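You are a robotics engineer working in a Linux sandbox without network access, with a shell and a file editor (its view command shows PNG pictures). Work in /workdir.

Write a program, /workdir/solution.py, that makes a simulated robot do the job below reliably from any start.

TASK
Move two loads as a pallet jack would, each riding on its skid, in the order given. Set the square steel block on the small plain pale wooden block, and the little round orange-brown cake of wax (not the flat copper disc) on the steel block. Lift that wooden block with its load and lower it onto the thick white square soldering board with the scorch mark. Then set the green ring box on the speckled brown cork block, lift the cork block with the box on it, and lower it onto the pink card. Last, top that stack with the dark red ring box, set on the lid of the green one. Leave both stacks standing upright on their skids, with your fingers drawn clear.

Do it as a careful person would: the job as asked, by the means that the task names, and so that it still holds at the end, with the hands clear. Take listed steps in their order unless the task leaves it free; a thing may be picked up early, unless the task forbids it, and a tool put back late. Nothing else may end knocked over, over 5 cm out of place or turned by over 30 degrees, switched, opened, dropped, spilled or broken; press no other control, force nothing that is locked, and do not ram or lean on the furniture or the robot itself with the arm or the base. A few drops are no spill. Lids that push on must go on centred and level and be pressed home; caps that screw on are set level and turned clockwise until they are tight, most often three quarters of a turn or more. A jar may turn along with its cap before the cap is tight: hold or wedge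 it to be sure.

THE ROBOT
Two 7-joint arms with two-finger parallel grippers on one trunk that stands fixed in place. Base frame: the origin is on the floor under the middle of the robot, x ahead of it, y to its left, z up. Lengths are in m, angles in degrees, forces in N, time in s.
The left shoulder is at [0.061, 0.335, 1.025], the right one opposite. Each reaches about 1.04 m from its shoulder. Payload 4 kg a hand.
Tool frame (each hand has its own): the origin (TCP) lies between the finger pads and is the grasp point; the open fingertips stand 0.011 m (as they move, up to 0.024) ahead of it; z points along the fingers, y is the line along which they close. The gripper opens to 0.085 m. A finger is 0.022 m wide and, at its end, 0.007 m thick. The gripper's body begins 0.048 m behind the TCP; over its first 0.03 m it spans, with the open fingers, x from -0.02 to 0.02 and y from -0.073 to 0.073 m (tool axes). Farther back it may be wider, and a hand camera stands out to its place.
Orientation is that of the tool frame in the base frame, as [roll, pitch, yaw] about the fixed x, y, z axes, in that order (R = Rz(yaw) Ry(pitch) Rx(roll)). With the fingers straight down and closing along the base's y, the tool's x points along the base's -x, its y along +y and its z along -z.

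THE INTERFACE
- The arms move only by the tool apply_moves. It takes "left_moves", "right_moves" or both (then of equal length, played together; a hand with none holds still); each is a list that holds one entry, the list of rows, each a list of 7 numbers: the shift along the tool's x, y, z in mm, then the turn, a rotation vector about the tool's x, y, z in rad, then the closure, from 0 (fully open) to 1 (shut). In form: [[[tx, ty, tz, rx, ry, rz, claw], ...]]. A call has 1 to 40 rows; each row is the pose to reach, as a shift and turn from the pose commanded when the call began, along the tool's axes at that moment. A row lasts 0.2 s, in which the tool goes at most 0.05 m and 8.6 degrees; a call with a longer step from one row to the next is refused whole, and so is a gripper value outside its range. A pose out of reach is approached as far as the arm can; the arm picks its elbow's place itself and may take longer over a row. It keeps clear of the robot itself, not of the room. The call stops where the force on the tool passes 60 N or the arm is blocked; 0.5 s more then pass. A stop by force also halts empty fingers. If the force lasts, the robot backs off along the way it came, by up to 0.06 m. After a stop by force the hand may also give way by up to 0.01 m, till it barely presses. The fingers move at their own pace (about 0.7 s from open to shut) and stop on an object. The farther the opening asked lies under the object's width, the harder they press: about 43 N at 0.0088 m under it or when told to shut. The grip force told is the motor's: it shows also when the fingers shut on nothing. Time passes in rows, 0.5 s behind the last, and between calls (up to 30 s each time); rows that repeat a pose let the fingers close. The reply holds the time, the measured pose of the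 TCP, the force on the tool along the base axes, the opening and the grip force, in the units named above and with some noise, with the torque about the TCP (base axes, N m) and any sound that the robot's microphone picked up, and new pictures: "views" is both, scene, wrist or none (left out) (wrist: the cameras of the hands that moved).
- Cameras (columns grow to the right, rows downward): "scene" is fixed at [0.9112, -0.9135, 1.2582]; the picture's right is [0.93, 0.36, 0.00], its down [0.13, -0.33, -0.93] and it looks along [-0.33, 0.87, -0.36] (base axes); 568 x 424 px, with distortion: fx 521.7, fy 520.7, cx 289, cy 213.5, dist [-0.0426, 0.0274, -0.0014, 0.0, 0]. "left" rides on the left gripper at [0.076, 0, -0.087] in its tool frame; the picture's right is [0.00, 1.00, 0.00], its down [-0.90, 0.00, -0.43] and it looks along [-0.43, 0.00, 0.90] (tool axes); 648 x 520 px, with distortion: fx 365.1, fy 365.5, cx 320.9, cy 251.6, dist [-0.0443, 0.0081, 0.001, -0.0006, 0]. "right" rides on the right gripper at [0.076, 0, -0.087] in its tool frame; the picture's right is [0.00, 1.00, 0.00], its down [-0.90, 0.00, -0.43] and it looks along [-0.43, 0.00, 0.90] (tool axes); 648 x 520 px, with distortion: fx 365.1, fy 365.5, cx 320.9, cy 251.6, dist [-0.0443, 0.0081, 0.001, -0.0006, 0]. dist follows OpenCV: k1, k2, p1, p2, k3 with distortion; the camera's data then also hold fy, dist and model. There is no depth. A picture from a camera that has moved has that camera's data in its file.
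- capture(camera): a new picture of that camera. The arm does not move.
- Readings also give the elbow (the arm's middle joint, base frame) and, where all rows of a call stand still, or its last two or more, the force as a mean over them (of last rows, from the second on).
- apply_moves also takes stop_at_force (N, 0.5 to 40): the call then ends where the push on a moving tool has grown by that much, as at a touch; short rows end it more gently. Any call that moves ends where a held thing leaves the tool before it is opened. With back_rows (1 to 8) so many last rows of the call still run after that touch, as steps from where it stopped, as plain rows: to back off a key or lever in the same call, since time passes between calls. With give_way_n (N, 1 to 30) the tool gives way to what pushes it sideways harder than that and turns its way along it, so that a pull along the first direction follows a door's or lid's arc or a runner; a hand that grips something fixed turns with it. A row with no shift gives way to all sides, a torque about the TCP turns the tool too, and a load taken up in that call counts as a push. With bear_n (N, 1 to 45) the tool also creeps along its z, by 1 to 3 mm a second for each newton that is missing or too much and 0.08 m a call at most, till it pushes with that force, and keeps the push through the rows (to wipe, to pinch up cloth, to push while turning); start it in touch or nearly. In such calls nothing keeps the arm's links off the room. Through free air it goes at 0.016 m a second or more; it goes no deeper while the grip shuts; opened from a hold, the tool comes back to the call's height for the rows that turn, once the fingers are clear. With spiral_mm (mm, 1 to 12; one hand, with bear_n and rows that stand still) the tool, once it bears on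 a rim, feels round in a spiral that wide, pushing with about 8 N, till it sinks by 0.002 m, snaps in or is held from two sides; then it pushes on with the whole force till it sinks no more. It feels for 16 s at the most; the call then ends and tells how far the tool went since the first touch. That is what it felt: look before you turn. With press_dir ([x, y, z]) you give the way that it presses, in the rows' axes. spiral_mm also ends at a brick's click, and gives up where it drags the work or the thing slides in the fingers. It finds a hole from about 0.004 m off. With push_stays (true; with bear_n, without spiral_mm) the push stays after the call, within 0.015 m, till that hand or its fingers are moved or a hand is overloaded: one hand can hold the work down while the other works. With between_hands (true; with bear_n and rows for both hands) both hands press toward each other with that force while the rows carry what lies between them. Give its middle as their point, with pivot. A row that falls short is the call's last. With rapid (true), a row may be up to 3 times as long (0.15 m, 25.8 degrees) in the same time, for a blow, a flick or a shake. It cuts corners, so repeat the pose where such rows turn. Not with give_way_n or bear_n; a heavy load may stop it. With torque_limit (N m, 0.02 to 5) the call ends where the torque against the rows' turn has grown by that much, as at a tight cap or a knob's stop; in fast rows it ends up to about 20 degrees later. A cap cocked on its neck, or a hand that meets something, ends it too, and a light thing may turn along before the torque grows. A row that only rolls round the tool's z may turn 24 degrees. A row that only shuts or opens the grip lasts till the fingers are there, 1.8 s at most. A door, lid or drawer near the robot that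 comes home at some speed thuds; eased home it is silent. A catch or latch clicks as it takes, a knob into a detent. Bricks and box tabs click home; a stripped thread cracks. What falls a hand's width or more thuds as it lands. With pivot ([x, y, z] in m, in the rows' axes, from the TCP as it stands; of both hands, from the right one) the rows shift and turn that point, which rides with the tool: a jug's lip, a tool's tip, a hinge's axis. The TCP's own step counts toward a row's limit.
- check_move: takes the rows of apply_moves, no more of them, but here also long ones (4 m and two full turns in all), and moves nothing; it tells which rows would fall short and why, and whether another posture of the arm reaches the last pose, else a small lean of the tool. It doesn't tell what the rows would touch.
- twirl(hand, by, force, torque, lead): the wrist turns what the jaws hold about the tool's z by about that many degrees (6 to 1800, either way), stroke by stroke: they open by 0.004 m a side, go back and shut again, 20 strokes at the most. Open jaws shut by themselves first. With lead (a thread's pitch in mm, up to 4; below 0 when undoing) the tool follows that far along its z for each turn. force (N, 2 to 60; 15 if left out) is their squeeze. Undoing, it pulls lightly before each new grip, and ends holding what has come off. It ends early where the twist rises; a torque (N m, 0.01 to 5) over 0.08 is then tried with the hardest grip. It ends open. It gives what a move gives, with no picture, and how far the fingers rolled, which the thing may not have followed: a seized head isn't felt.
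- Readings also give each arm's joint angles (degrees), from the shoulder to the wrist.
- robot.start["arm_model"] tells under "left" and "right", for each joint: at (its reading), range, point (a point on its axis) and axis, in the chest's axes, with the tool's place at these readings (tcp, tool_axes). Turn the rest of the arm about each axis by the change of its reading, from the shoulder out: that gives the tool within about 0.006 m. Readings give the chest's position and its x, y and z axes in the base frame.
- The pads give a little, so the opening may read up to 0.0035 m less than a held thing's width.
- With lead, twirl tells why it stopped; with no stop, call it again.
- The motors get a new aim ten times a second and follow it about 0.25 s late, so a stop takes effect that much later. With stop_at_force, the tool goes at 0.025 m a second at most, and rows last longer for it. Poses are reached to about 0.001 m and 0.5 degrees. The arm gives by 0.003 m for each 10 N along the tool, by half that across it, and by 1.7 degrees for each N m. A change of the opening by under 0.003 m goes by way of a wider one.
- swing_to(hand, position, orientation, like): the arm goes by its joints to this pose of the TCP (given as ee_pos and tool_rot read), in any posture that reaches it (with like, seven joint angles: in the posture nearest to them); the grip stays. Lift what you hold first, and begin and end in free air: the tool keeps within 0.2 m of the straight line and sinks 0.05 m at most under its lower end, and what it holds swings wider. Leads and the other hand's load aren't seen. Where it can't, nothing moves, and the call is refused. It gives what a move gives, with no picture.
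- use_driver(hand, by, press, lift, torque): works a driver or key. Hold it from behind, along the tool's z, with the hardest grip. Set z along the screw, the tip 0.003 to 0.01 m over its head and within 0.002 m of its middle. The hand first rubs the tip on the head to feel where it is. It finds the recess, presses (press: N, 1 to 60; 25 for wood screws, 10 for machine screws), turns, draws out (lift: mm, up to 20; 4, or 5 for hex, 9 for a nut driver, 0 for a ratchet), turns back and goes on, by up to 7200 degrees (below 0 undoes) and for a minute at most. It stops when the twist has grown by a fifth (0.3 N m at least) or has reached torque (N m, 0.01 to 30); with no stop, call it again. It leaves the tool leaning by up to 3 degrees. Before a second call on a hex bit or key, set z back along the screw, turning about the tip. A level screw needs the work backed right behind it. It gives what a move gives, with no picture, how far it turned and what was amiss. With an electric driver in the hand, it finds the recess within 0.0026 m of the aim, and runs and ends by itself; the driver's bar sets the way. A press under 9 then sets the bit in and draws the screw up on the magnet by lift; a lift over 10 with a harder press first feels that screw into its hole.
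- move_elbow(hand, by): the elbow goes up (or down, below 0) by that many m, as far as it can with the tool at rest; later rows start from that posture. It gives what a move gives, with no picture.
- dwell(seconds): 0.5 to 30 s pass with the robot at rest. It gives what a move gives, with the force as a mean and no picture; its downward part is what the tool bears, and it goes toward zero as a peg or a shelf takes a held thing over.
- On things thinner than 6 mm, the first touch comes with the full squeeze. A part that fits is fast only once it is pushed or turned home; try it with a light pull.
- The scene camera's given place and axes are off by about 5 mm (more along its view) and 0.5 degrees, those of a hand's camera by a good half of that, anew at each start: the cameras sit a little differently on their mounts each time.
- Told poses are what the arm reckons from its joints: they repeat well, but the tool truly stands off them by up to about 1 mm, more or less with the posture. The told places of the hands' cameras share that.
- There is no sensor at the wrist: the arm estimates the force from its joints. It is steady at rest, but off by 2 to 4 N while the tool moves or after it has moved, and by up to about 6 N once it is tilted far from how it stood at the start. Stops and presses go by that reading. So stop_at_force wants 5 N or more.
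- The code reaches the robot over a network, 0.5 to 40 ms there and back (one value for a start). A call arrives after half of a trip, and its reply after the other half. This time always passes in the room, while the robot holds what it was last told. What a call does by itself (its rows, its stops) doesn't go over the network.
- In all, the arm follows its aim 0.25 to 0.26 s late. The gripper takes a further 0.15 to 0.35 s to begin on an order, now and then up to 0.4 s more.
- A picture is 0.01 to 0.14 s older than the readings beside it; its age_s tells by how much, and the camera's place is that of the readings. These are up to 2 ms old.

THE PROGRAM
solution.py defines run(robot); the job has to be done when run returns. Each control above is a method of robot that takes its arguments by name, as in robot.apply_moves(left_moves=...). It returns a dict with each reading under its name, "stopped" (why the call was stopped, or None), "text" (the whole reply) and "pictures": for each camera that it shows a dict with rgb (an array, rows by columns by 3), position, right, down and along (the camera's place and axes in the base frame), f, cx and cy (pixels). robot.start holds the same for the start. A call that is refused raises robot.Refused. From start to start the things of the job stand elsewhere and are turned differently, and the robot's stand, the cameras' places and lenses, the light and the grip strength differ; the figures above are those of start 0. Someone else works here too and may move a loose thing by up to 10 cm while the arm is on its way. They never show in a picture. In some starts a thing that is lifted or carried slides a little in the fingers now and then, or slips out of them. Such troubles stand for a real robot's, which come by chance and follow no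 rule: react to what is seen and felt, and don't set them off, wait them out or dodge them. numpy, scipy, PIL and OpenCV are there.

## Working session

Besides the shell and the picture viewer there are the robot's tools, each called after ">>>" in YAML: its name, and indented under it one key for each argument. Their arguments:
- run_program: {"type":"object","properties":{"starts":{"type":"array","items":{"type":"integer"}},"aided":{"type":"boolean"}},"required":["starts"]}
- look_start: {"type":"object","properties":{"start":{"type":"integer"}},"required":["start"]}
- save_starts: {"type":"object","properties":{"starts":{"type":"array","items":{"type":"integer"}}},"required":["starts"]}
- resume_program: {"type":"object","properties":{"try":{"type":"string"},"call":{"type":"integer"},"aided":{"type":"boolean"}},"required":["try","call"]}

Start 0 reads:
clock: 0.0
left_ee_pos: [0.4417, 0.1281, 1.1108]
left_tool_rot: [180.0, 0.0, -180.0]
left_contact_force: [0.0, 0.0, 0.0]
left_torque: [0.0, 0.0, 0.0]
left_gripper_width: 0.0852
left_grasp_force: 0.2
left_joint angles: [7.7, 18.7, -29.5, 74.6, 9.1, 89.1, 143.9]
left_elbow: [0.1909, 0.318, 1.4239]
right_ee_pos: [0.3933, -0.2379, 1.1554]
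right_tool_rot: [179.9, 0.0, -180.0]
right_contact_force: [0.0, 0.0, 0.0]
right_torque: [0.0, 0.0, 0.0]
right_gripper_width: 0.0852
right_grasp_force: 0.1
right_joint angles: [-44.2, 19.4, -84.1, 80.4, 19.4, 97.1, 142.9]
right_elbow: [0.1479, -0.4312, 1.424]
chest position: [-0.0, 0.0, 1.0248]
chest axes: [[1.0, 0.0, 0.0], [0.0, 1.0, 0.0], [0.0, 0.0, 1.0]]
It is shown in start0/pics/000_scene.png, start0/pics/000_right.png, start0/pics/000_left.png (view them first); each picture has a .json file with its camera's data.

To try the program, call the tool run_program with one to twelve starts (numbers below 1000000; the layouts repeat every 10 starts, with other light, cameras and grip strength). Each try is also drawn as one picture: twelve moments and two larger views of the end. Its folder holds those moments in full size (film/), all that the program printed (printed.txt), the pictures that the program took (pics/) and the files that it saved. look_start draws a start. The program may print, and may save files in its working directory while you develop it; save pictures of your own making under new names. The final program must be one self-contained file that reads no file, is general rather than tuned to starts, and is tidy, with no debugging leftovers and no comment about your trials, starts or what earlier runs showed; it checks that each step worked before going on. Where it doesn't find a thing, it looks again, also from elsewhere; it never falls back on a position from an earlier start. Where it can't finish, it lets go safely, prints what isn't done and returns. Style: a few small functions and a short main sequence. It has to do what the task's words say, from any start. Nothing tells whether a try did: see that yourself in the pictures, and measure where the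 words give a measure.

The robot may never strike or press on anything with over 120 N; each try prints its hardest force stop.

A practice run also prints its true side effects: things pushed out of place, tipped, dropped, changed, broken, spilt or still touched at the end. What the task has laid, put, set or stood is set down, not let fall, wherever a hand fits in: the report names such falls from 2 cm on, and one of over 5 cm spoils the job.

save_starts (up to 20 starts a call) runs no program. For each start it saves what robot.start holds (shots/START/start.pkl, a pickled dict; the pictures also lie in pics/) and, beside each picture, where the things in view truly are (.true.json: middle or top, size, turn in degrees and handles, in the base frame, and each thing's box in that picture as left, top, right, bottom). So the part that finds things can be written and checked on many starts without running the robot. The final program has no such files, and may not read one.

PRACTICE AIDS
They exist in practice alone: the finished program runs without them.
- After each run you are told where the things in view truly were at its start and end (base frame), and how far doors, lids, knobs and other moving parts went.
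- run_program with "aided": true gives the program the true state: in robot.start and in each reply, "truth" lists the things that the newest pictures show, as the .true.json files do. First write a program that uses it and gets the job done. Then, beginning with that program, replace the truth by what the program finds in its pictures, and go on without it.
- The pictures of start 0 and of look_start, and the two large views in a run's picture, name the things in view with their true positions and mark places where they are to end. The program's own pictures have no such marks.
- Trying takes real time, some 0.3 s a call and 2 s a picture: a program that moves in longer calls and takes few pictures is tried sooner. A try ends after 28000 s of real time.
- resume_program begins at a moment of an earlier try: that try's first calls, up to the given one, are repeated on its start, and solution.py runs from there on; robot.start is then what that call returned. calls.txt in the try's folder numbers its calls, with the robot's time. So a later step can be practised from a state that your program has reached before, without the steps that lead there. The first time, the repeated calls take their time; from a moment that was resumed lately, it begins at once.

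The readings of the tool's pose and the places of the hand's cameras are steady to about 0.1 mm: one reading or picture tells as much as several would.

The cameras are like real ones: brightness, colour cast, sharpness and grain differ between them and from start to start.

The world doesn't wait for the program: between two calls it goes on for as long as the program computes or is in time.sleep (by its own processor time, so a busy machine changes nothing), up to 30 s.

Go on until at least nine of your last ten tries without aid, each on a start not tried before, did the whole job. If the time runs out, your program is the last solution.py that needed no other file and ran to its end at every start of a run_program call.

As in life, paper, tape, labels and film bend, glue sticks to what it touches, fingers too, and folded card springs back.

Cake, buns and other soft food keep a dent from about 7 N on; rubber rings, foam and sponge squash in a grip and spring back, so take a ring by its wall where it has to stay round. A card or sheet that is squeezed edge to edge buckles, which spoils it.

```bash
cd /workdir; ls -laR . | head -50; cat start0/pics/*.json; nproc; python3 -V; pip list 2>/dev/null | head -50
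```

```text
.:
total 16
drwxr-xr-x  4 agent agent 4096 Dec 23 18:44 .
drwxr-xr-x 22 root  root  4096 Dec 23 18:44 ..
drwxr-xr-x  2 agent agent 4096 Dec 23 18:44 pics
drwxr-xr-x  3 agent agent 4096 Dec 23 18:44 start0

./pics:
total 8
drwxr-xr-x 2 agent agent 4096 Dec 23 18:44 .
drwxr-xr-x 4 agent agent 4096 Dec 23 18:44 ..

./start0:
total 12
drwxr-xr-x 3 agent agent 4096 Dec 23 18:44 .
drwxr-xr-x 4 agent agent 4096 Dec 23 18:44 ..
drwxr-xr-x 2 agent agent 4096 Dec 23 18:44 pics

./start0/pics:
total 1180
drwxr-xr-x 2 agent agent   4096 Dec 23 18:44 .
drwxr-xr-x 3 agent agent   4096 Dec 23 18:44 ..
-rw-r--r-- 1 agent agent    274 Jan  1  1970 000_left.json
-rw-r--r-- 1 agent agent 357724 Jan  1  1970 000_left.png
-rw-r--r-- 1 agent agent    273 Jan  1  1970 000_right.json
-rw-r--r-- 1 agent agent 503706 Jan  1  1970 000_right.png
-rw-r--r-- 1 agent agent    274 Jan  1  1970 000_scene.json
-rw-r--r-- 1 agent agent 321911 Jan  1  1970 000_scene.png
{"position": [0.3643, 0.1283, 1.1968], "right": [0.001, 1.0, -0.0005], "down": [0.9037, -0.0007, 0.4284], "along": [0.4284, -0.0009, -0.9037], "f": 365.1, "cx": 320.9, "cy": 251.6, "fy": 365.5, "dist": [-0.0443, 0.0081, 0.001, -0.0006, 0], "model": "radial", "age_s": 0.038}{"position": [0.3169, -0.2378, 1.2418], "right": [0.0012, 1.0, 0.001], "down": [0.9034, -0.0015, 0.4288], "along": [0.4288, 0.0004, -0.9034], "f": 365.1, "cx": 320.9, "cy": 251.6, "fy": 365.5, "dist": [-0.0443, 0.0081, 0.001, -0.0006, 0], "model": "radial", "age_s": 0.032}{"position": [0.9112, -0.9135, 1.2582], "right": [0.9339, 0.3574, 0.0], "down": [0.1275, -0.3333, -0.9342], "along": [-0.3339, 0.8725, -0.3569], "f": 521.7, "cx": 289.0, "cy": 213.5, "fy": 520.7, "dist": [-0.0426, 0.0274, -0.0014, 0.0, 0], "model": "radial", "age_s": 0.064}2
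Python 3.13.15
```

View /workdir/start0/pics/000_scene.png

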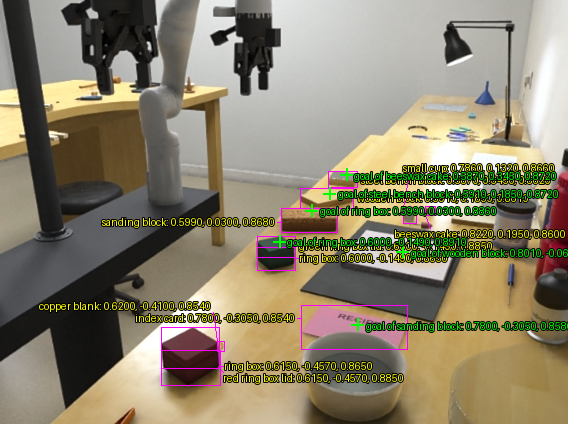

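View /workdir/start0/pics/000_right.png

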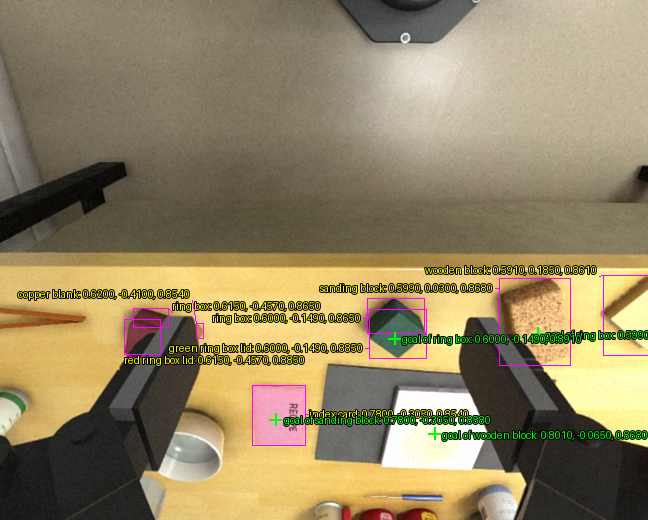

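View /workdir/start0/pics/000_left.png

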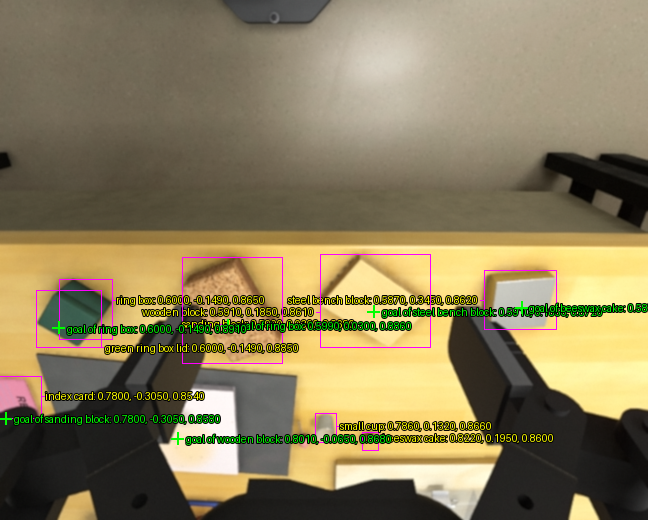

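>>> save_starts:
  starts: [0,1,2,3,4,5,6,7,8,9,10,11,12,13,14,15,16,17,18,19]

```text
shots/0: start.pkl, pics/000_scene.true.json, pics/000_right.true.json, pics/000_left.true.json
shots/1: start.pkl, pics/000_scene.true.json, pics/000_right.true.json, pics/000_left.true.json
shots/2: start.pkl, pics/000_scene.true.json, pics/000_right.true.json, pics/000_left.true.json
shots/3: start.pkl, pics/000_scene.true.json, pics/000_right.true.json, pics/000_left.true.json
shots/4: start.pkl, pics/000_scene.true.json, pics/000_right.true.json, pics/000_left.true.json
shots/5: start.pkl, pics/000_scene.true.json, pics/000_right.true.json, pics/000_left.true.json
shots/6: start.pkl, pics/000_scene.true.json, pics/000_right.true.json, pics/000_left.true.json
shots/7: start.pkl, pics/000_scene.true.json, pics/000_right.true.json, pics/000_left.true.json
shots/8: start.pkl, pics/000_scene.true.json, pics/000_right.true.json, pics/000_left.true.json
shots/9: start.pkl, pics/000_scene.true.json, pics/000_right.true.json, pics/000_left.true.json
shots/10: start.pkl, pics/000_scene.true.json, pics/000_right.true.json, pics/000_left.true.json
shots/11: start.pkl, pics/000_scene.true.json, pics/000_right.true.json, pics/000_left.true.json
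shots/12: start.pkl, pics/000_scene.true.json, pics/000_right.true.json, pics/000_left.true.json
shots/13: start.pkl, pics/000_scene.true.json, pics/000_right.true.json, pics/000_left.true.json
shots/14: start.pkl, pics/000_scene.true.json, pics/000_right.true.json, pics/000_left.true.json
shots/15: start.pkl, pics/000_scene.true.json, pics/000_right.true.json, pics/000_left.true.json
shots/16: start.pkl, pics/000_scene.true.json, pics/000_right.true.json, pics/000_left.true.json
shots/17: start.pkl, pics/000_scene.true.json, pics/000_right.true.json, pics/000_left.true.json
shots/18: start.pkl, pics/000_scene.true.json, pics/000_right.true.json, pics/000_left.true.json
shots/19: start.pkl, pics/000_scene.true.json, pics/000_right.true.json, pics/000_left.true.json
```

```bash
cd /workdir; ls shots/0 shots/0/pics; cat shots/0/pics/000_scene.true.json; echo; python3 -c "
import pickle
s=pickle.load(open('shots/0/start.pkl','rb'))
for k,v in s.items():
    if k=='pictures':
        for c,p in v.items(): print(c,{a:(b if a!='rgb' else b.shape) for a,b in p.items()})
    else: print(k,v)
"
```

```text
shots/0:
pics
start.pkl

shots/0/pics:
000_left.json
000_left.png
000_left.true.json
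000_right.json
000_right.png
000_right.true.json
000_scene.json
000_scene.png
000_scene.true.json
{"time_s": 0.0, "things": [{"name": "steel bench block", "centre": [0.587, 0.345, 0.862], "size": [0.064, 0.064, 0.019], "yaw": 95.0, "tilt": 0, "foot_top_z": [0.853, 0.872], "box": [328, 171, 357, 187]}, {"name": "wooden block", "centre": [0.591, 0.185, 0.861], "size": [0.1, 0.07, 0.016], "yaw": -126.0, "tilt": 0, "foot_top_z": [0.853, 0.869], "box": [300, 188, 353, 208]}, {"name": "beeswax cake", "centre": [0.822, 0.195, 0.86], "size": [0.02, 0.02, 0.014], "yaw": -64.0, "tilt": 0, "foot_top_z": [0.853, 0.867], "box": [425, 206, 435, 215]}, {"name": "steel bench block", "top": [0.587, 0.345, 0.872], "size": [0.056, 0.056], "yaw": 87.0}, {"name": "soldering board", "top": [0.801, -0.065, 0.868], "size": [0.124, 0.14], "yaw": -90.0}, {"name": "ring box", "centre": [0.6, -0.149, 0.865], "size": [0.05, 0.05, 0.024], "yaw": 140.0, "tilt": 0, "foot_top_z": [0.853, 0.877], "box": [257, 247, 295, 270]}, {"name": "sanding block", "centre": [0.599, 0.03, 0.868], "size": [0.11, 0.062, 0.03], "yaw": 23.0, "tilt": 0, "foot_top_z": [0.853, 0.883], "box": [281, 208, 337, 232]}, {"name": "index card", "centre": [0.78, -0.305, 0.854], "size": [0.127, 0.076, 0.002], "yaw": -2.0, "tilt": 0, "foot_top_z": [0.852, 0.856], "box": [301, 305, 407, 349]}, {"name": "ring box", "centre": [0.615, -0.457, 0.865], "size": [0.05, 0.05, 0.024], "yaw": 159.0, "tilt": 0, "foot_top_z": [0.853, 0.877], "box": [161, 350, 220, 385]}, {"name": "green ring box lid", "centre": [0.6, -0.149, 0.885], "handles": [[0.616, -0.13, 0.884]], "moves": "turns", "axis": [0.77, -0.64, 0.0], "pivot": [0.584, -0.169, 0.877], "now": -0.0, "shut_open": [0.0, 95.0], "box": [257, 236, 295, 257]}, {"name": "red ring box lid", "centre":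 [0.615, -0.457, 0.885], "handles": [[0.624, -0.434, 0.884]], "moves": "turns", "axis": [0.93, -0.36, 0.0], "pivot": [0.606, -0.481, 0.877], "now": -0.0, "shut_open": [0.0, 95.0], "box": [161, 327, 219, 368]}, {"name": "copper blank", "centre": [0.62, -0.41, 0.854], "size": [0.025, 0.025, 0.002], "yaw": -90.0, "tilt": 0, "foot_top_z": [0.853, 0.855], "box": [217, 341, 224, 351]}, {"name": "small cup", "centre": [0.786, 0.132, 0.866], "size": [0.027, 0.027, 0.026], "yaw": -90.0, "tilt": 0, "foot_top_z": [0.853, 0.879], "box": [403, 207, 416, 223]}]}
stopped None
text clock: 0.0
left_ee_pos: [0.4417, 0.1281, 1.1108]
left_tool_rot: [180.0, 0.0, -180.0]
left_contact_force: [0.0, 0.0, 0.0]
left_torque: [0.0, 0.0, 0.0]
left_gripper_width: 0.0852
left_grasp_force: 0.2
left_joint angles: [7.7, 18.7, -29.5, 74.6, 9.1, 89.1, 143.9]
left_elbow: [0.1909, 0.318, 1.4239]
right_ee_pos: [0.3933, -0.2379, 1.1554]
right_tool_rot: [179.9, 0.0, -180.0]
right_contact_force: [0.0, 0.0, 0.0]
right_torque: [0.0, 0.0, 0.0]
right_gripper_width: 0.0852
right_grasp_force: 0.1
right_joint angles: [-44.2, 19.4, -84.1, 80.4, 19.4, 97.1, 142.9]
right_elbow: [0.1479, -0.4312, 1.424]
chest position: [-0.0, 0.0, 1.0248]
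chest axes: [[1.0, 0.0, 0.0], [0.0, 1.0, 0.0], [0.0, 0.0, 1.0]]
clock 0.0
left_ee_pos [0.4417, 0.1281, 1.1108]
left_tool_rot [180.0, 0.0, -180.0]
left_contact_force [0.0, 0.0, 0.0]
left_torque [0.0, 0.0, 0.0]
left_gripper_width 0.0852
left_grasp_force 0.2
left_joint angles [7.7, 18.7, -29.5, 74.6, 9.1, 89.1, 143.9]
left_elbow [0.1909, 0.318, 1.4239]
right_ee_pos [0.3933, -0.2379, 1.1554]
right_tool_rot [179.9, 0.0, -180.0]
right_contact_force [0.0, 0.0, 0.0]
right_torque [0.0, 0.0, 0.0]
right_gripper_width 0.0852
right_grasp_force 0.1
right_joint angles [-44.2, 19.4, -84.1, 80.4, 19.4, 97.1, 142.9]
right_elbow [0.1479, -0.4312, 1.424]
chest position [-0.0, 0.0, 1.0248]
chest axes [[1.0, 0.0, 0.0], [0.0, 1.0, 0.0], [0.0, 0.0, 1.0]]
scene {'position': array([ 0.9112, -0.9135,  1.2582]), 'right': array([0.9339, 0.3574, 0.    ]), 'down': array([ 0.1275, -0.3333, -0.9342]), 'along': array([-0.3339,  0.8725, -0.3569]), 'f': 521.7, 'cx': 289.0, 'cy': 213.5, 'fy': 520.7, 'dist': array([-0.0426,  0.0274, -0.0014,  0.    ,  0.    ]), 'model': 'radial', 'age_s': 0.064, 'rgb': (424, 568, 3)}
right {'position': array([ 0.3169, -0.2378,  1.2418]), 'right': array([0.0012, 1.    , 0.001 ]), 'down': array([ 0.9034, -0.0015,  0.4288]), 'along': array([ 4.288e-01,  4.000e-04, -9.034e-01]), 'f': 365.1, 'cx': 320.9, 'cy': 251.6, 'fy': 365.5, 'dist': array([-0.0443,  0.0081,  0.001 , -0.0006,  0.    ]), 'model': 'radial', 'age_s': 0.032, 'rgb': (520, 648, 3)}
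left {'position': array([0.3643, 0.1283, 1.1968]), 'right': array([ 1.e-03,  1.e+00, -5.e-04]), 'down': array([ 9.037e-01, -7.000e-04,  4.284e-01]), 'along': array([ 4.284e-01, -9.000e-04, -9.037e-01]), 'f': 365.1, 'cx': 320.9, 'cy': 251.6, 'fy': 365.5, 'dist': array([-0.0443,  0.0081,  0.001 , -0.0006,  0.    ]), 'model': 'radial', 'age_s': 0.038, 'rgb': (520, 648, 3)}
arm_model {'left': {'at': [7.74, 18.68, -29.46, 74.57, 9.06, 89.05, 143.95], 'range': [[-175.0, 175.0], [-126.0, 126.0], [-175.0, 175.0], [2.0, 145.0], [-175.0, 175.0], [-117.0, 117.0], [-175.0, 175.0]], 'point': [[0.06, 0.33, -0.1284], [0.0607, 0.3353, 0.0], [0.1283, 0.3326, 0.1993], [0.1914, 0.3184, 0.3996], [0.3562, 0.1907, 0.3971], [0.4418, 0.1282, 0.3954], [0.4416, 0.1281, 0.2279]], 'axis': [[0.0, 0.0, -1.0], [0.1346, 0.9909, 0.0], [0.3173, -0.0431, 0.9473], [0.5789, 0.8001, -0.1575], [0.8085, -0.5883, -0.0167], [0.5884, 0.8086, 0.0], [-0.0002, 0.0001, -1.0]], 'slides': [False, False, False, False, False, False, False], 'tcp': [0.4416, 0.1281, 0.0859], 'tool_axes': [[-1.0, -0.0002, 0.0002], [-0.0002, 1.0, 0.0001], [-0.0002, 0.0001, -1.0]]}, 'right': {'at': [-44.16, 19.42, -84.1, 80.37, 19.42, 97.05, 142.95], 'range': [[-175.0, 175.0], [-126.0, 126.0], [-175.0, 175.0], [2.0, 145.0], [-175.0, 175.0], [-117.0, 117.0], [-175.0, 175.0]], 'point': [[0.06, -0.33, -0.1284], [0.0563, -0.3339, 0.0], [0.102, -0.3872, 0.1984], [0.1483, -0.4312, 0.3989], [0.3095, -0.3019, 0.4269], [0.3932, -0.2384, 0.44], [0.3932, -0.238, 0.2726]], 'axis': [[0.0, 0.0, 1.0], [0.6967, 0.7174, 0.0], [-0.2385, 0.2316, -0.9431], [-0.6015, 0.7273, 0.3307], [-0.7916, -0.5983, -0.1241], [-0.603, 0.7977, 0.0009], [-0.0005, -0.0015, 1.0]], 'slides': [False, False, False, False, False, False, False], 'tcp': [0.3933, -0.2378, 0.1305], 'tool_axes':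 [[-1.0, -0.0006, -0.0005], [-0.0006, 1.0, 0.0015], [0.0005, 0.0015, -1.0]]}}
```

```bash
cd /workdir; mkdir -p dev; cat > dev/show.py <<'E'
import pickle,json,numpy as np,cv2
for s in range(20):
    st=pickle.load(open(f'shots/{s}/start.pkl','rb'))
    print('=== ',s,st['left_ee_pos'],st['left_tool_rot'],st['right_ee_pos'],st['right_tool_rot'],st['chest position'],st['pictures']['scene']['position'])
    seen={}
    for c in ['scene','left','right']:
        for t in json.load(open(f'shots/{s}/pics/000_{c}.true.json'))['things']:
            k=(t['name'],tuple(t.get('centre',t.get('top'))))
            seen.setdefault(k,[t,[]])[1].append(c[0])
    for k,(t,cs) in sorted(seen.items()):
        if s<11: print('   ',k, t.get('size'),t.get('yaw'),t.get('foot_top_z'),cs)
E
python3 dev/show.py
python3 - <<'E'
import pickle,numpy as np,cv2
for g in range(5):
    rows=[]
    for s in range(g*4,g*4+4):
        st=pickle.load(open(f'/workdir/shots/{s}/start.pkl','rb'))
        p=st['pictures']
        sc=np.zeros((520,568,3),np.uint8); sc[:424]=p['scene']['rgb']
        rows.append(np.hstack([sc,p['right']['rgb'],p['left']['rgb']]))
    cv2.imwrite(f'/workdir/dev/g{g}.png',np.vstack(rows)[:,:,::-1])
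E
```

```text
===  0 [0.4417, 0.1281, 1.1108] [180.0, 0.0, -180.0] [0.3933, -0.2379, 1.1554] [179.9, 0.0, -180.0] [-0.0, 0.0, 1.0248] [ 0.9112 -0.9135  1.2582]
    ('beeswax cake', (0.822, 0.195, 0.86)) [0.02, 0.02, 0.014] -64.0 [0.853, 0.867] ['s', 'l', 'r']
    ('copper blank', (0.62, -0.41, 0.854)) [0.025, 0.025, 0.002] -90.0 [0.853, 0.855] ['s', 'l', 'r']
    ('green ring box lid', (0.6, -0.149, 0.885)) None None None ['s', 'l', 'r']
    ('index card', (0.78, -0.305, 0.854)) [0.127, 0.076, 0.002] -2.0 [0.852, 0.856] ['s', 'l', 'r']
    ('red ring box lid', (0.615, -0.457, 0.885)) None None None ['s', 'l', 'r']
    ('ring box', (0.6, -0.149, 0.865)) [0.05, 0.05, 0.024] 140.0 [0.853, 0.877] ['s', 'l', 'r']
    ('ring box', (0.615, -0.457, 0.865)) [0.05, 0.05, 0.024] 159.0 [0.853, 0.877] ['s', 'l', 'r']
    ('sanding block', (0.599, 0.03, 0.868)) [0.11, 0.062, 0.03] 23.0 [0.853, 0.883] ['s', 'l', 'r']
    ('small cup', (0.786, 0.132, 0.866)) [0.027, 0.027, 0.026] -90.0 [0.853, 0.879] ['s', 'l', 'r']
    ('soldering board', (0.801, -0.065, 0.868)) [0.124, 0.14] -90.0 None ['s', 'l', 'r']
    ('steel bench block', (0.587, 0.345, 0.862)) [0.064, 0.064, 0.019] 95.0 [0.853, 0.872] ['s', 'l', 'r']
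    ('steel bench block', (0.587, 0.345, 0.872)) [0.056, 0.056] 87.0 None ['s', 'l', 'r']
    ('wooden block', (0.591, 0.185, 0.861)) [0.1, 0.07, 0.016] -126.0 [0.853, 0.869] ['s', 'l', 'r']
===  1 [0.3468, 0.1454, 1.164] [180.0, 0.1, 179.9] [0.4177, -0.1928, 1.0896] [179.9, 0.0, 180.0] [0.0001, 0.0001, 1.0247] [0.8738 0.8263 1.3941]
    ('beeswax cake', (0.825, 0.117, 0.86)) [0.02, 0.02, 0.014] -161.0 [0.853, 0.867] ['s', 'l', 'r']
    ('copper blank', (0.57, -0.41, 0.854)) [0.025, 0.025, 0.002] -90.0 [0.853, 0.855] ['s', 'l', 'r']
    ('green ring box lid', (0.653, -0.371, 0.885)) None None None ['s', 'l', 'r']
    ('index card', (0.553, -0.13, 0.854)) [0.127, 0.076, 0.002] -26.0 [0.852, 0.856] ['s', 'l', 'r']
    ('red ring box lid', (0.641, -0.508, 0.885)) None None None ['s', 'l', 'r']
    ('ring box', (0.641, -0.508, 0.865)) [0.05, 0.05, 0.024] 85.0 [0.853, 0.877] ['s', 'l', 'r']
    ('ring box', (0.653, -0.371, 0.865)) [0.05, 0.05, 0.024] 14.0 [0.853, 0.877] ['s', 'l', 'r']
    ('sanding block', (0.53, 0.128, 0.868)) [0.11, 0.062, 0.03] 82.0 [0.853, 0.883] ['s', 'l', 'r']
    ('slate tile', (0.742, -0.078, 0.855)) [0.33, 0.205, 0.004] -96.0 [0.853, 0.857] ['s', 'l', 'r']
    ('soldering board', (0.751, -0.065, 0.862)) [0.15, 0.17, 0.011] -94.0 [0.857, 0.868] ['s', 'l', 'r']
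    ('soldering board', (0.751, -0.065, 0.868)) [0.124, 0.14] -90.0 None ['s', 'l', 'r']
    ('steel bench block', (0.542, 0.421, 0.862)) [0.064, 0.064, 0.019] 130.0 [0.853, 0.872] ['s', 'l', 'r']
    ('steel bench block', (0.542, 0.421, 0.872)) [0.056, 0.056] 122.0 None ['s', 'l', 'r']
    ('wooden block', (0.671, 0.286, 0.861)) [0.1, 0.07, 0.016] -16.0 [0.853, 0.869] ['s', 'l', 'r']
===  2 [0.4433, 0.1229, 1.0745] [180.0, 0.0, -180.0] [0.4074, -0.2148, 1.0978] [180.0, 0.1, 180.0] [-0.0001, -0.0002, 1.0249] [ 0.8996 -0.8798  1.3434]
    ('beeswax cake', (0.498, 0.246, 0.86)) [0.02, 0.02, 0.014] 128.0 [0.853, 0.867] ['s', 'l', 'r']
    ('copper blank', (0.57, -0.36, 0.854)) [0.025, 0.025, 0.002] -90.0 [0.853, 0.855] ['s', 'l', 'r']
    ('green ring box lid', (0.577, -0.274, 0.885)) None None None ['s', 'l', 'r']
    ('index card', (0.639, -0.435, 0.854)) [0.127, 0.076, 0.002] 90.0 [0.852, 0.856] ['s', 'l', 'r']
    ('polishing point', (0.759, 0.15, 0.86)) [0.014, 0.056, 0.014] -82.0 [0.852, 0.868] ['s', 'l', 'r']
    ('red ring box lid', (0.548, -0.444, 0.885)) None None None ['s', 'l', 'r']
    ('ring box', (0.548, -0.444, 0.865)) [0.05, 0.05, 0.024] -126.0 [0.853, 0.877] ['s', 'l', 'r']
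    ('ring box', (0.577, -0.274, 0.865)) [0.05, 0.05, 0.024] 155.0 [0.853, 0.877] ['s', 'l', 'r']
    ('sanding block', (0.54, 0.036, 0.868)) [0.11, 0.062, 0.03] -12.0 [0.853, 0.883] ['s', 'l', 'r']
    ('slate tile', (0.742, -0.028, 0.855)) [0.33, 0.205, 0.004] -96.0 [0.853, 0.857] ['s', 'l', 'r']
    ('small cup', (0.736, 0.182, 0.866)) [0.027, 0.027, 0.026] -90.0 [0.853, 0.879] ['s', 'l', 'r']
    ('soldering board', (0.751, -0.015, 0.862)) [0.15, 0.17, 0.011] -94.0 [0.857, 0.868] ['s', 'l', 'r']
    ('soldering board', (0.751, -0.015, 0.868)) [0.124, 0.14] -90.0 None ['s', 'l', 'r']
    ('steel bench block', (0.505, 0.395, 0.862)) [0.064, 0.064, 0.019] -87.0 [0.853, 0.872] ['s', 'l', 'r']
    ('steel bench block', (0.505, 0.395, 0.872)) [0.056, 0.056] -95.0 None ['s', 'l', 'r']
    ('wooden block', (0.604, 0.352, 0.861)) [0.1, 0.07, 0.016] -103.0 [0.853, 0.869] ['s', 'l', 'r']
===  3 [0.4117, 0.2053, 1.1577] [-180.0, 0.0, 180.0] [0.4823, -0.2518, 1.0759] [180.0, 0.2, 180.0] [-0.0, 0.0001, 1.0248] [0.8788 0.8213 1.2461]
    ('beeswax cake', (0.707, 0.368, 0.86)) [0.02, 0.02, 0.014] 177.0 [0.853, 0.867] ['s', 'l', 'r']
    ('copper blank', (0.62, -0.41, 0.854)) [0.025, 0.025, 0.002] -90.0 [0.853, 0.855] ['s', 'l', 'r']
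    ('green ring box lid', (0.622, -0.185, 0.885)) None None None ['s', 'l', 'r']
    ('index card', (0.71, -0.29, 0.854)) [0.127, 0.076, 0.002] 0.0 [0.852, 0.856] ['s', 'l', 'r']
    ('quench bowl', (0.81, -0.44, 0.878)) [0.112, 0.112, 0.051] -90.0 [0.853, 0.904] ['s', 'l', 'r']
    ('red ring box lid', (0.615, -0.339, 0.885)) None None None ['s', 'l', 'r']
    ('ring box', (0.615, -0.339, 0.865)) [0.05, 0.05, 0.024] -12.0 [0.853, 0.877] ['s', 'l', 'r']
    ('ring box', (0.622, -0.185, 0.865)) [0.05, 0.05, 0.024] -111.0 [0.853, 0.877] ['s', 'l', 'r']
    ('sanding block', (0.577, 0.021, 0.868)) [0.11, 0.062, 0.03] 77.0 [0.853, 0.883] ['s', 'l', 'r']
    ('slate tile', (0.792, -0.078, 0.855)) [0.33, 0.205, 0.004] -96.0 [0.853, 0.857] ['s', 'l', 'r']
    ('soldering board', (0.801, -0.065, 0.862)) [0.15, 0.17, 0.011] -94.0 [0.857, 0.868] ['s', 'l', 'r']
    ('soldering board', (0.801, -0.065, 0.868)) [0.124, 0.14] -90.0 None ['s', 'l', 'r']
    ('steel bench block', (0.574, 0.343, 0.862)) [0.064, 0.064, 0.019] -47.0 [0.853, 0.872] ['s', 'l', 'r']
    ('steel bench block', (0.574, 0.343, 0.872)) [0.056, 0.056] -55.0 None ['s', 'l', 'r']
    ('wooden block', (0.679, 0.151, 0.861)) [0.1, 0.07, 0.016] -83.0 [0.853, 0.869] ['s', 'l', 'r']
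===  4 [0.4328, 0.1555, 1.0981] [180.0, 0.0, -180.0] [0.4671, -0.2786, 1.0729] [-179.9, 0.1, 179.8] [-0.0001, -0.0, 1.0248] [0.355  0.8798 1.3158]
    ('beeswax cake', (0.634, 0.248, 0.86)) [0.02, 0.02, 0.014] 2.0 [0.853, 0.867] ['s', 'l', 'r']
    ('copper blank', (0.62, -0.46, 0.854)) [0.025, 0.025, 0.002] -90.0 [0.853, 0.855] ['s', 'l', 'r']
    ('green ring box lid', (0.556, -0.189, 0.885)) None None None ['s', 'l', 'r']
    ('index card', (0.692, -0.338, 0.854)) [0.127, 0.076, 0.002] -172.0 [0.852, 0.856] ['s', 'l', 'r']
    ('quench bowl', (0.81, -0.49, 0.878)) [0.112, 0.112, 0.051] -90.0 [0.853, 0.904] ['s', 'l', 'r']
    ('red ring box lid', (0.684, -0.447, 0.885)) None None None ['s', 'l', 'r']
    ('ring box', (0.556, -0.189, 0.865)) [0.05, 0.05, 0.024] -68.0 [0.853, 0.877] ['s', 'l', 'r']
    ('ring box', (0.684, -0.447, 0.865)) [0.05, 0.05, 0.024] 114.0 [0.853, 0.877] ['s', 'l', 'r']
    ('sanding block', (0.588, -0.092, 0.868)) [0.11, 0.062, 0.03] -172.0 [0.853, 0.883] ['s', 'l', 'r']
    ('slate tile', (0.792, -0.128, 0.855)) [0.33, 0.205, 0.004] -96.0 [0.853, 0.857] ['s', 'l', 'r']
    ('small cup', (0.786, 0.082, 0.866)) [0.027, 0.027, 0.026] -90.0 [0.853, 0.879] ['s', 'l', 'r']
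    ('soldering board', (0.801, -0.115, 0.862)) [0.15, 0.17, 0.011] -94.0 [0.857, 0.868] ['s', 'l', 'r']
    ('soldering board', (0.801, -0.115, 0.868)) [0.124, 0.14] -90.0 None ['s', 'l', 'r']
    ('steel bench block', (0.722, 0.441, 0.862)) [0.064, 0.064, 0.019] 94.0 [0.853, 0.872] ['s', 'l', 'r']
    ('steel bench block', (0.722, 0.441, 0.872)) [0.056, 0.056] 86.0 None ['s', 'l', 'r']
    ('wooden block', (0.717, 0.24, 0.861)) [0.1, 0.07, 0.016] -117.0 [0.853, 0.869] ['s', 'l', 'r']
===  5 [0.4421, 0.6118, 1.0393] [179.9, 0.0, 180.0] [0.4017, -0.2242, 1.1069] [-180.0, 0.1, 180.0] [-0.0001, 0.0, 1.025] [-0.0308 -0.7352  1.289 ]
    ('beeswax cake', (0.71, 0.338, 0.86)) [0.02, 0.02, 0.014] 163.0 [0.853, 0.867] ['s', 'l', 'r']
    ('copper blank', (0.62, -0.41, 0.854)) [0.025, 0.025, 0.002] -90.0 [0.853, 0.855] ['s', 'l', 'r']
    ('green ring box lid', (0.613, -0.218, 0.885)) None None None ['s', 'l', 'r']
    ('index card', (0.767, -0.328, 0.854)) [0.127, 0.076, 0.002] -3.0 [0.852, 0.856] ['s', 'l', 'r']
    ('red ring box lid', (0.557, -0.499, 0.885)) None None None ['s', 'l', 'r']
    ('ring box', (0.557, -0.499, 0.865)) [0.05, 0.05, 0.024] -76.0 [0.853, 0.877] ['s', 'l', 'r']
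    ('ring box', (0.613, -0.218, 0.865)) [0.05, 0.05, 0.024] -75.0 [0.853, 0.877] ['s', 'l', 'r']
    ('sanding block', (0.591, -0.113, 0.868)) [0.11, 0.062, 0.03] 93.0 [0.853, 0.883] ['s', 'l', 'r']
    ('soldering board', (0.801, -0.065, 0.868)) [0.124, 0.14] -90.0 None ['s', 'l', 'r']
    ('steel bench block', (0.799, 0.216, 0.862)) [0.064, 0.064, 0.019] 154.0 [0.853, 0.872] ['s', 'l', 'r']
    ('steel bench block', (0.799, 0.216, 0.872)) [0.056, 0.056] 146.0 None ['s', 'l', 'r']
    ('wooden block', (0.631, 0.184, 0.861)) [0.1, 0.07, 0.016] 43.0 [0.853, 0.869] ['s', 'l', 'r']
===  6 [0.4405, 0.1325, 1.0811] [179.9, 0.0, -179.9] [0.4172, -0.1933, 1.1139] [180.0, 0.1, -180.0] [-0.0, 0.0, 1.0248] [0.707  0.8983 1.2707]
    ('beeswax cake', (0.751, 0.303, 0.86)) [0.02, 0.02, 0.014] 29.0 [0.853, 0.867] ['s', 'l', 'r']
    ('copper blank', (0.57, -0.36, 0.854)) [0.025, 0.025, 0.002] -90.0 [0.853, 0.855] ['s', 'l', 'r']
    ('green ring box lid', (0.519, -0.352, 0.885)) None None None ['s', 'l', 'r']
    ('index card', (0.561, -0.128, 0.856)) [0.127, 0.076, 0.002] -166.0 [0.853, 0.859] ['s', 'l', 'r']
    ('polishing point', (0.759, 0.15, 0.86)) [0.014, 0.056, 0.014] -82.0 [0.852, 0.868] ['s', 'l', 'r']
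    ('red ring box lid', (0.653, -0.328, 0.885)) None None None ['s', 'l', 'r']
    ('ring box', (0.519, -0.352, 0.865)) [0.05, 0.05, 0.024] 65.0 [0.853, 0.877] ['s', 'l', 'r']
    ('ring box', (0.653, -0.328, 0.865)) [0.05, 0.05, 0.024] 153.0 [0.853, 0.877] ['s', 'l', 'r']
    ('sanding block', (0.564, 0.005, 0.868)) [0.11, 0.062, 0.03] -67.0 [0.853, 0.883] ['s', 'l', 'r']
    ('slate tile', (0.742, -0.028, 0.855)) [0.33, 0.205, 0.004] -95.0 [0.853, 0.857] ['s', 'l', 'r']
    ('small cup', (0.736, 0.182, 0.866)) [0.027, 0.027, 0.026] -90.0 [0.853, 0.879] ['s', 'l', 'r']
    ('soldering board', (0.751, -0.015, 0.862)) [0.15, 0.17, 0.011] -94.0 [0.857, 0.868] ['s', 'l', 'r']
    ('soldering board', (0.751, -0.015, 0.868)) [0.124, 0.14] -90.0 None ['s', 'l', 'r']
    ('steel bench block', (0.695, 0.39, 0.862)) [0.064, 0.064, 0.019] -141.0 [0.853, 0.872] ['s', 'l', 'r']
    ('steel bench block', (0.695, 0.39, 0.872)) [0.056, 0.056] -149.0 None ['s', 'l', 'r']
    ('wooden block', (0.652, 0.225, 0.861)) [0.1, 0.07, 0.016] 89.0 [0.853, 0.869] ['s', 'l', 'r']
===  7 [0.4066, 0.215, 1.1146] [180.0, 0.0, 180.0] [0.4442, -0.1181, 1.0649] [-180.0, 0.1, 180.0] [-0.0, -0.0002, 1.0247] [0.9165 0.7784 1.1504]
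    ('beeswax cake', (0.655, 0.117, 0.86)) [0.02, 0.02, 0.014] -17.0 [0.853, 0.867] ['s', 'l', 'r']
    ('copper blank', (0.57, -0.41, 0.854)) [0.025, 0.025, 0.002] -90.0 [0.853, 0.855] ['s', 'l', 'r']
    ('green ring box lid', (0.583, -0.007, 0.885)) None None None ['s', 'l', 'r']
    ('index card', (0.651, -0.293, 0.856)) [0.127, 0.076, 0.002] -160.0 [0.853, 0.859] ['s', 'l', 'r']
    ('polishing point', (0.759, 0.1, 0.86)) [0.014, 0.056, 0.014] -82.0 [0.852, 0.868] ['s', 'l', 'r']
    ('red ring box lid', (0.523, -0.095, 0.885)) None None None ['s', 'l', 'r']
    ('ring box', (0.523, -0.095, 0.865)) [0.05, 0.05, 0.024] 165.0 [0.853, 0.877] ['s', 'l', 'r']
    ('ring box', (0.583, -0.007, 0.865)) [0.05, 0.05, 0.024] -88.0 [0.853, 0.877] ['s', 'l', 'r']
    ('sanding block', (0.544, 0.098, 0.868)) [0.11, 0.062, 0.03] -152.0 [0.853, 0.883] ['s', 'l', 'r']
    ('slate tile', (0.742, -0.078, 0.855)) [0.33, 0.205, 0.004] -96.0 [0.853, 0.857] ['s', 'l', 'r']
    ('small cup', (0.736, 0.132, 0.866)) [0.027, 0.027, 0.026] -90.0 [0.853, 0.879] ['s', 'l', 'r']
    ('soldering board', (0.751, -0.065, 0.862)) [0.15, 0.17, 0.011] -94.0 [0.857, 0.868] ['s', 'l', 'r']
    ('soldering board', (0.751, -0.065, 0.868)) [0.124, 0.14] -90.0 None ['s', 'l', 'r']
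    ('steel bench block', (0.523, 0.316, 0.862)) [0.064, 0.064, 0.019] -170.0 [0.853, 0.872] ['s', 'l', 'r']
    ('steel bench block', (0.523, 0.316, 0.872)) [0.056, 0.056] -178.0 None ['s', 'l', 'r']
    ('wooden block', (0.665, 0.284, 0.861)) [0.1, 0.07, 0.016] 37.0 [0.853, 0.869] ['s', 'l', 'r']
===  8 [0.3145, 0.5687, 1.1033] [-180.0, 0.1, -179.9] [0.4088, -0.2108, 1.0866] [180.0, 0.0, 179.9] [-0.0001, 0.0001, 1.025] [0.6415 1.3252 1.558 ]
    ('beeswax cake', (0.839, 0.364, 0.86)) [0.02, 0.02, 0.014] 81.0 [0.853, 0.867] ['s', 'l', 'r']
    ('green ring box lid', (0.551, -0.133, 0.885)) None None None ['s', 'l', 'r']
    ('index card', (0.628, -0.492, 0.854)) [0.127, 0.076, 0.002] 177.0 [0.852, 0.856] ['s', 'l', 'r']
    ('red ring box lid', (0.632, -0.196, 0.885)) None None None ['s', 'l', 'r']
    ('ring box', (0.551, -0.133, 0.865)) [0.05, 0.05, 0.024] -85.0 [0.853, 0.877] ['s', 'l', 'r']
    ('ring box', (0.632, -0.196, 0.865)) [0.05, 0.05, 0.024] -125.0 [0.853, 0.877] ['s', 'l', 'r']
    ('sanding block', (0.594, -0.015, 0.868)) [0.11, 0.062, 0.03] 87.0 [0.853, 0.883] ['s', 'l', 'r']
    ('soldering board', (0.801, -0.065, 0.868)) [0.124, 0.14] -90.0 None ['s', 'l', 'r']
    ('steel bench block', (0.603, 0.445, 0.862)) [0.064, 0.064, 0.019] -157.0 [0.853, 0.872] ['s', 'l', 'r']
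    ('steel bench block', (0.603, 0.445, 0.872)) [0.056, 0.056] -165.0 None ['s', 'l', 'r']
    ('wooden block', (0.67, 0.184, 0.861)) [0.1, 0.07, 0.016] -110.0 [0.853, 0.869] ['s', 'l', 'r']
===  9 [0.3393, 0.539, 1.1002] [-180.0, 0.1, -179.9] [0.4552, -0.2977, 1.0689] [179.8, 0.0, 179.8] [-0.0002, -0.0001, 1.0249] [0.6584 1.0432 1.2884]
    ('beeswax cake', (0.87, 0.139, 0.86)) [0.02, 0.02, 0.014] -133.0 [0.853, 0.867] ['s', 'l', 'r']
    ('green ring box lid', (0.603, -0.192, 0.885)) None None None ['s', 'l', 'r']
    ('index card', (0.829, -0.348, 0.856)) [0.127, 0.076, 0.002] -29.0 [0.853, 0.859] ['s', 'l', 'r']
    ('red ring box lid', (0.678, -0.376, 0.885)) None None None ['s', 'l', 'r']
    ('ring box', (0.603, -0.192, 0.865)) [0.05, 0.05, 0.024] 74.0 [0.853, 0.877] ['s', 'l', 'r']
    ('ring box', (0.678, -0.376, 0.865)) [0.05, 0.05, 0.024] 9.0 [0.853, 0.877] ['s', 'l', 'r']
    ('sanding block', (0.628, -0.047, 0.868)) [0.11, 0.062, 0.03] 175.0 [0.853, 0.883] ['s', 'l', 'r']
    ('soldering board', (0.851, -0.115, 0.868)) [0.124, 0.14] -90.0 None ['s', 'l', 'r']
    ('steel bench block', (0.794, 0.258, 0.862)) [0.064, 0.064, 0.019] 165.0 [0.853, 0.872] ['s', 'l', 'r']
    ('steel bench block', (0.794, 0.258, 0.872)) [0.056, 0.056] 157.0 None ['s', 'l', 'r']
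    ('wooden block', (0.627, 0.065, 0.861)) [0.1, 0.07, 0.016] 54.0 [0.853, 0.869] ['s', 'l', 'r']
===  10 [0.4383, 0.1397, 1.1369] [180.0, 0.0, -180.0] [0.4105, -0.208, 1.1671] [179.9, 0.0, 179.9] [0.0001, 0.0, 1.0249] [0.8937 0.7824 1.3407]
    ('beeswax cake', (0.822, 0.195, 0.86)) [0.02, 0.02, 0.014] -64.0 [0.853, 0.867] ['s', 'l', 'r']
    ('copper blank', (0.62, -0.41, 0.854)) [0.025, 0.025, 0.002] -90.0 [0.853, 0.855] ['s', 'l', 'r']
    ('green ring box lid', (0.6, -0.149, 0.885)) None None None ['s', 'l', 'r']
    ('index card', (0.78, -0.305, 0.854)) [0.127, 0.076, 0.002] -3.0 [0.852, 0.856] ['s', 'l', 'r']
    ('red ring box lid', (0.615, -0.457, 0.885)) None None None ['s', 'l', 'r']
    ('ring box', (0.6, -0.149, 0.865)) [0.05, 0.05, 0.024] 140.0 [0.853, 0.877] ['s', 'l', 'r']
    ('ring box', (0.615, -0.457, 0.865)) [0.05, 0.05, 0.024] 159.0 [0.853, 0.877] ['s', 'l', 'r']
    ('sanding block', (0.599, 0.03, 0.868)) [0.11, 0.062, 0.03] 23.0 [0.853, 0.883] ['s', 'l', 'r']
    ('small cup', (0.786, 0.132, 0.866)) [0.027, 0.027, 0.026] -90.0 [0.853, 0.879] ['s', 'l', 'r']
    ('soldering board', (0.801, -0.065, 0.868)) [0.124, 0.14] -90.0 None ['s', 'l', 'r']
    ('steel bench block', (0.587, 0.345, 0.862)) [0.064, 0.064, 0.019] 95.0 [0.853, 0.872] ['s', 'l', 'r']
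    ('steel bench block', (0.587, 0.345, 0.872)) [0.056, 0.056] 87.0 None ['s', 'l', 'r']
    ('wooden block', (0.591, 0.185, 0.861)) [0.1, 0.07, 0.016] -126.0 [0.853, 0.869] ['s', 'l', 'r']
===  11 [0.4207, 0.1857, 1.0981] [-180.0, -0.1, -180.0] [0.4071, -0.2139, 1.0879] [-180.0, 0.0, -180.0] [0.0001, -0.0, 1.0249] [0.8871 0.8318 1.3694]
===  12 [0.4235, 0.1799, 1.0857] [-179.9, 0.1, -180.0] [0.4027, -0.2223, 1.1378] [180.0, 0.0, 180.0] [0.0, -0.0002, 1.0249] [0.6562 0.8512 1.4075]
===  13 [0.4224, 0.1814, 1.1577] [-180.0, 0.0, -180.0] [0.4075, -0.2133, 1.1153] [179.9, 0.0, -179.9] [0.0, 0.0001, 1.0249] [0.8547 0.8316 1.2379]
===  14 [0.3617, 0.1028, 1.1579] [-180.0, 0.0, -180.0] [0.4688, -0.2765, 1.0594] [180.0, 0.0, 179.8] [0.0001, -0.0, 1.0247] [0.551  0.9452 1.168 ]
===  15 [0.3398, 0.5379, 1.1008] [180.0, 0.0, -180.0] [0.3796, -0.2601, 1.1223] [179.9, 0.0, 179.9] [-0.0, -0.0002, 1.0248] [0.5963 0.9825 1.3937]
===  16 [0.322, 0.5604, 1.0941] [180.0, 0.0, -180.0] [0.3964, -0.2326, 1.1524] [-180.0, 0.1, -180.0] [-0.0001, -0.0001, 1.0249] [ 0.7579 -0.7996  1.3611]
===  17 [0.424, 0.1771, 1.0951] [180.0, 0.0, -179.9] [0.4441, -0.119, 1.1356] [-179.9, 0.2, -179.9] [0.0001, -0.0001, 1.0248] [0.6959 0.8498 1.1436]
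===  18 [0.4266, 0.1712, 1.1225] [-180.0, 0.0, 180.0] [0.4144, -0.2005, 1.1407] [-180.0, 0.2, -180.0] [0.0001, 0.0002, 1.0247] [0.7908 0.9048 1.3014]
===  19 [0.4418, 0.6125, 1.0397] [179.9, 0.1, -180.0] [0.3989, -0.2297, 1.1237] [-180.0, 0.1, -180.0] [0.0001, 0.0001, 1.0248] [0.9515 1.0521 1.3119]
```

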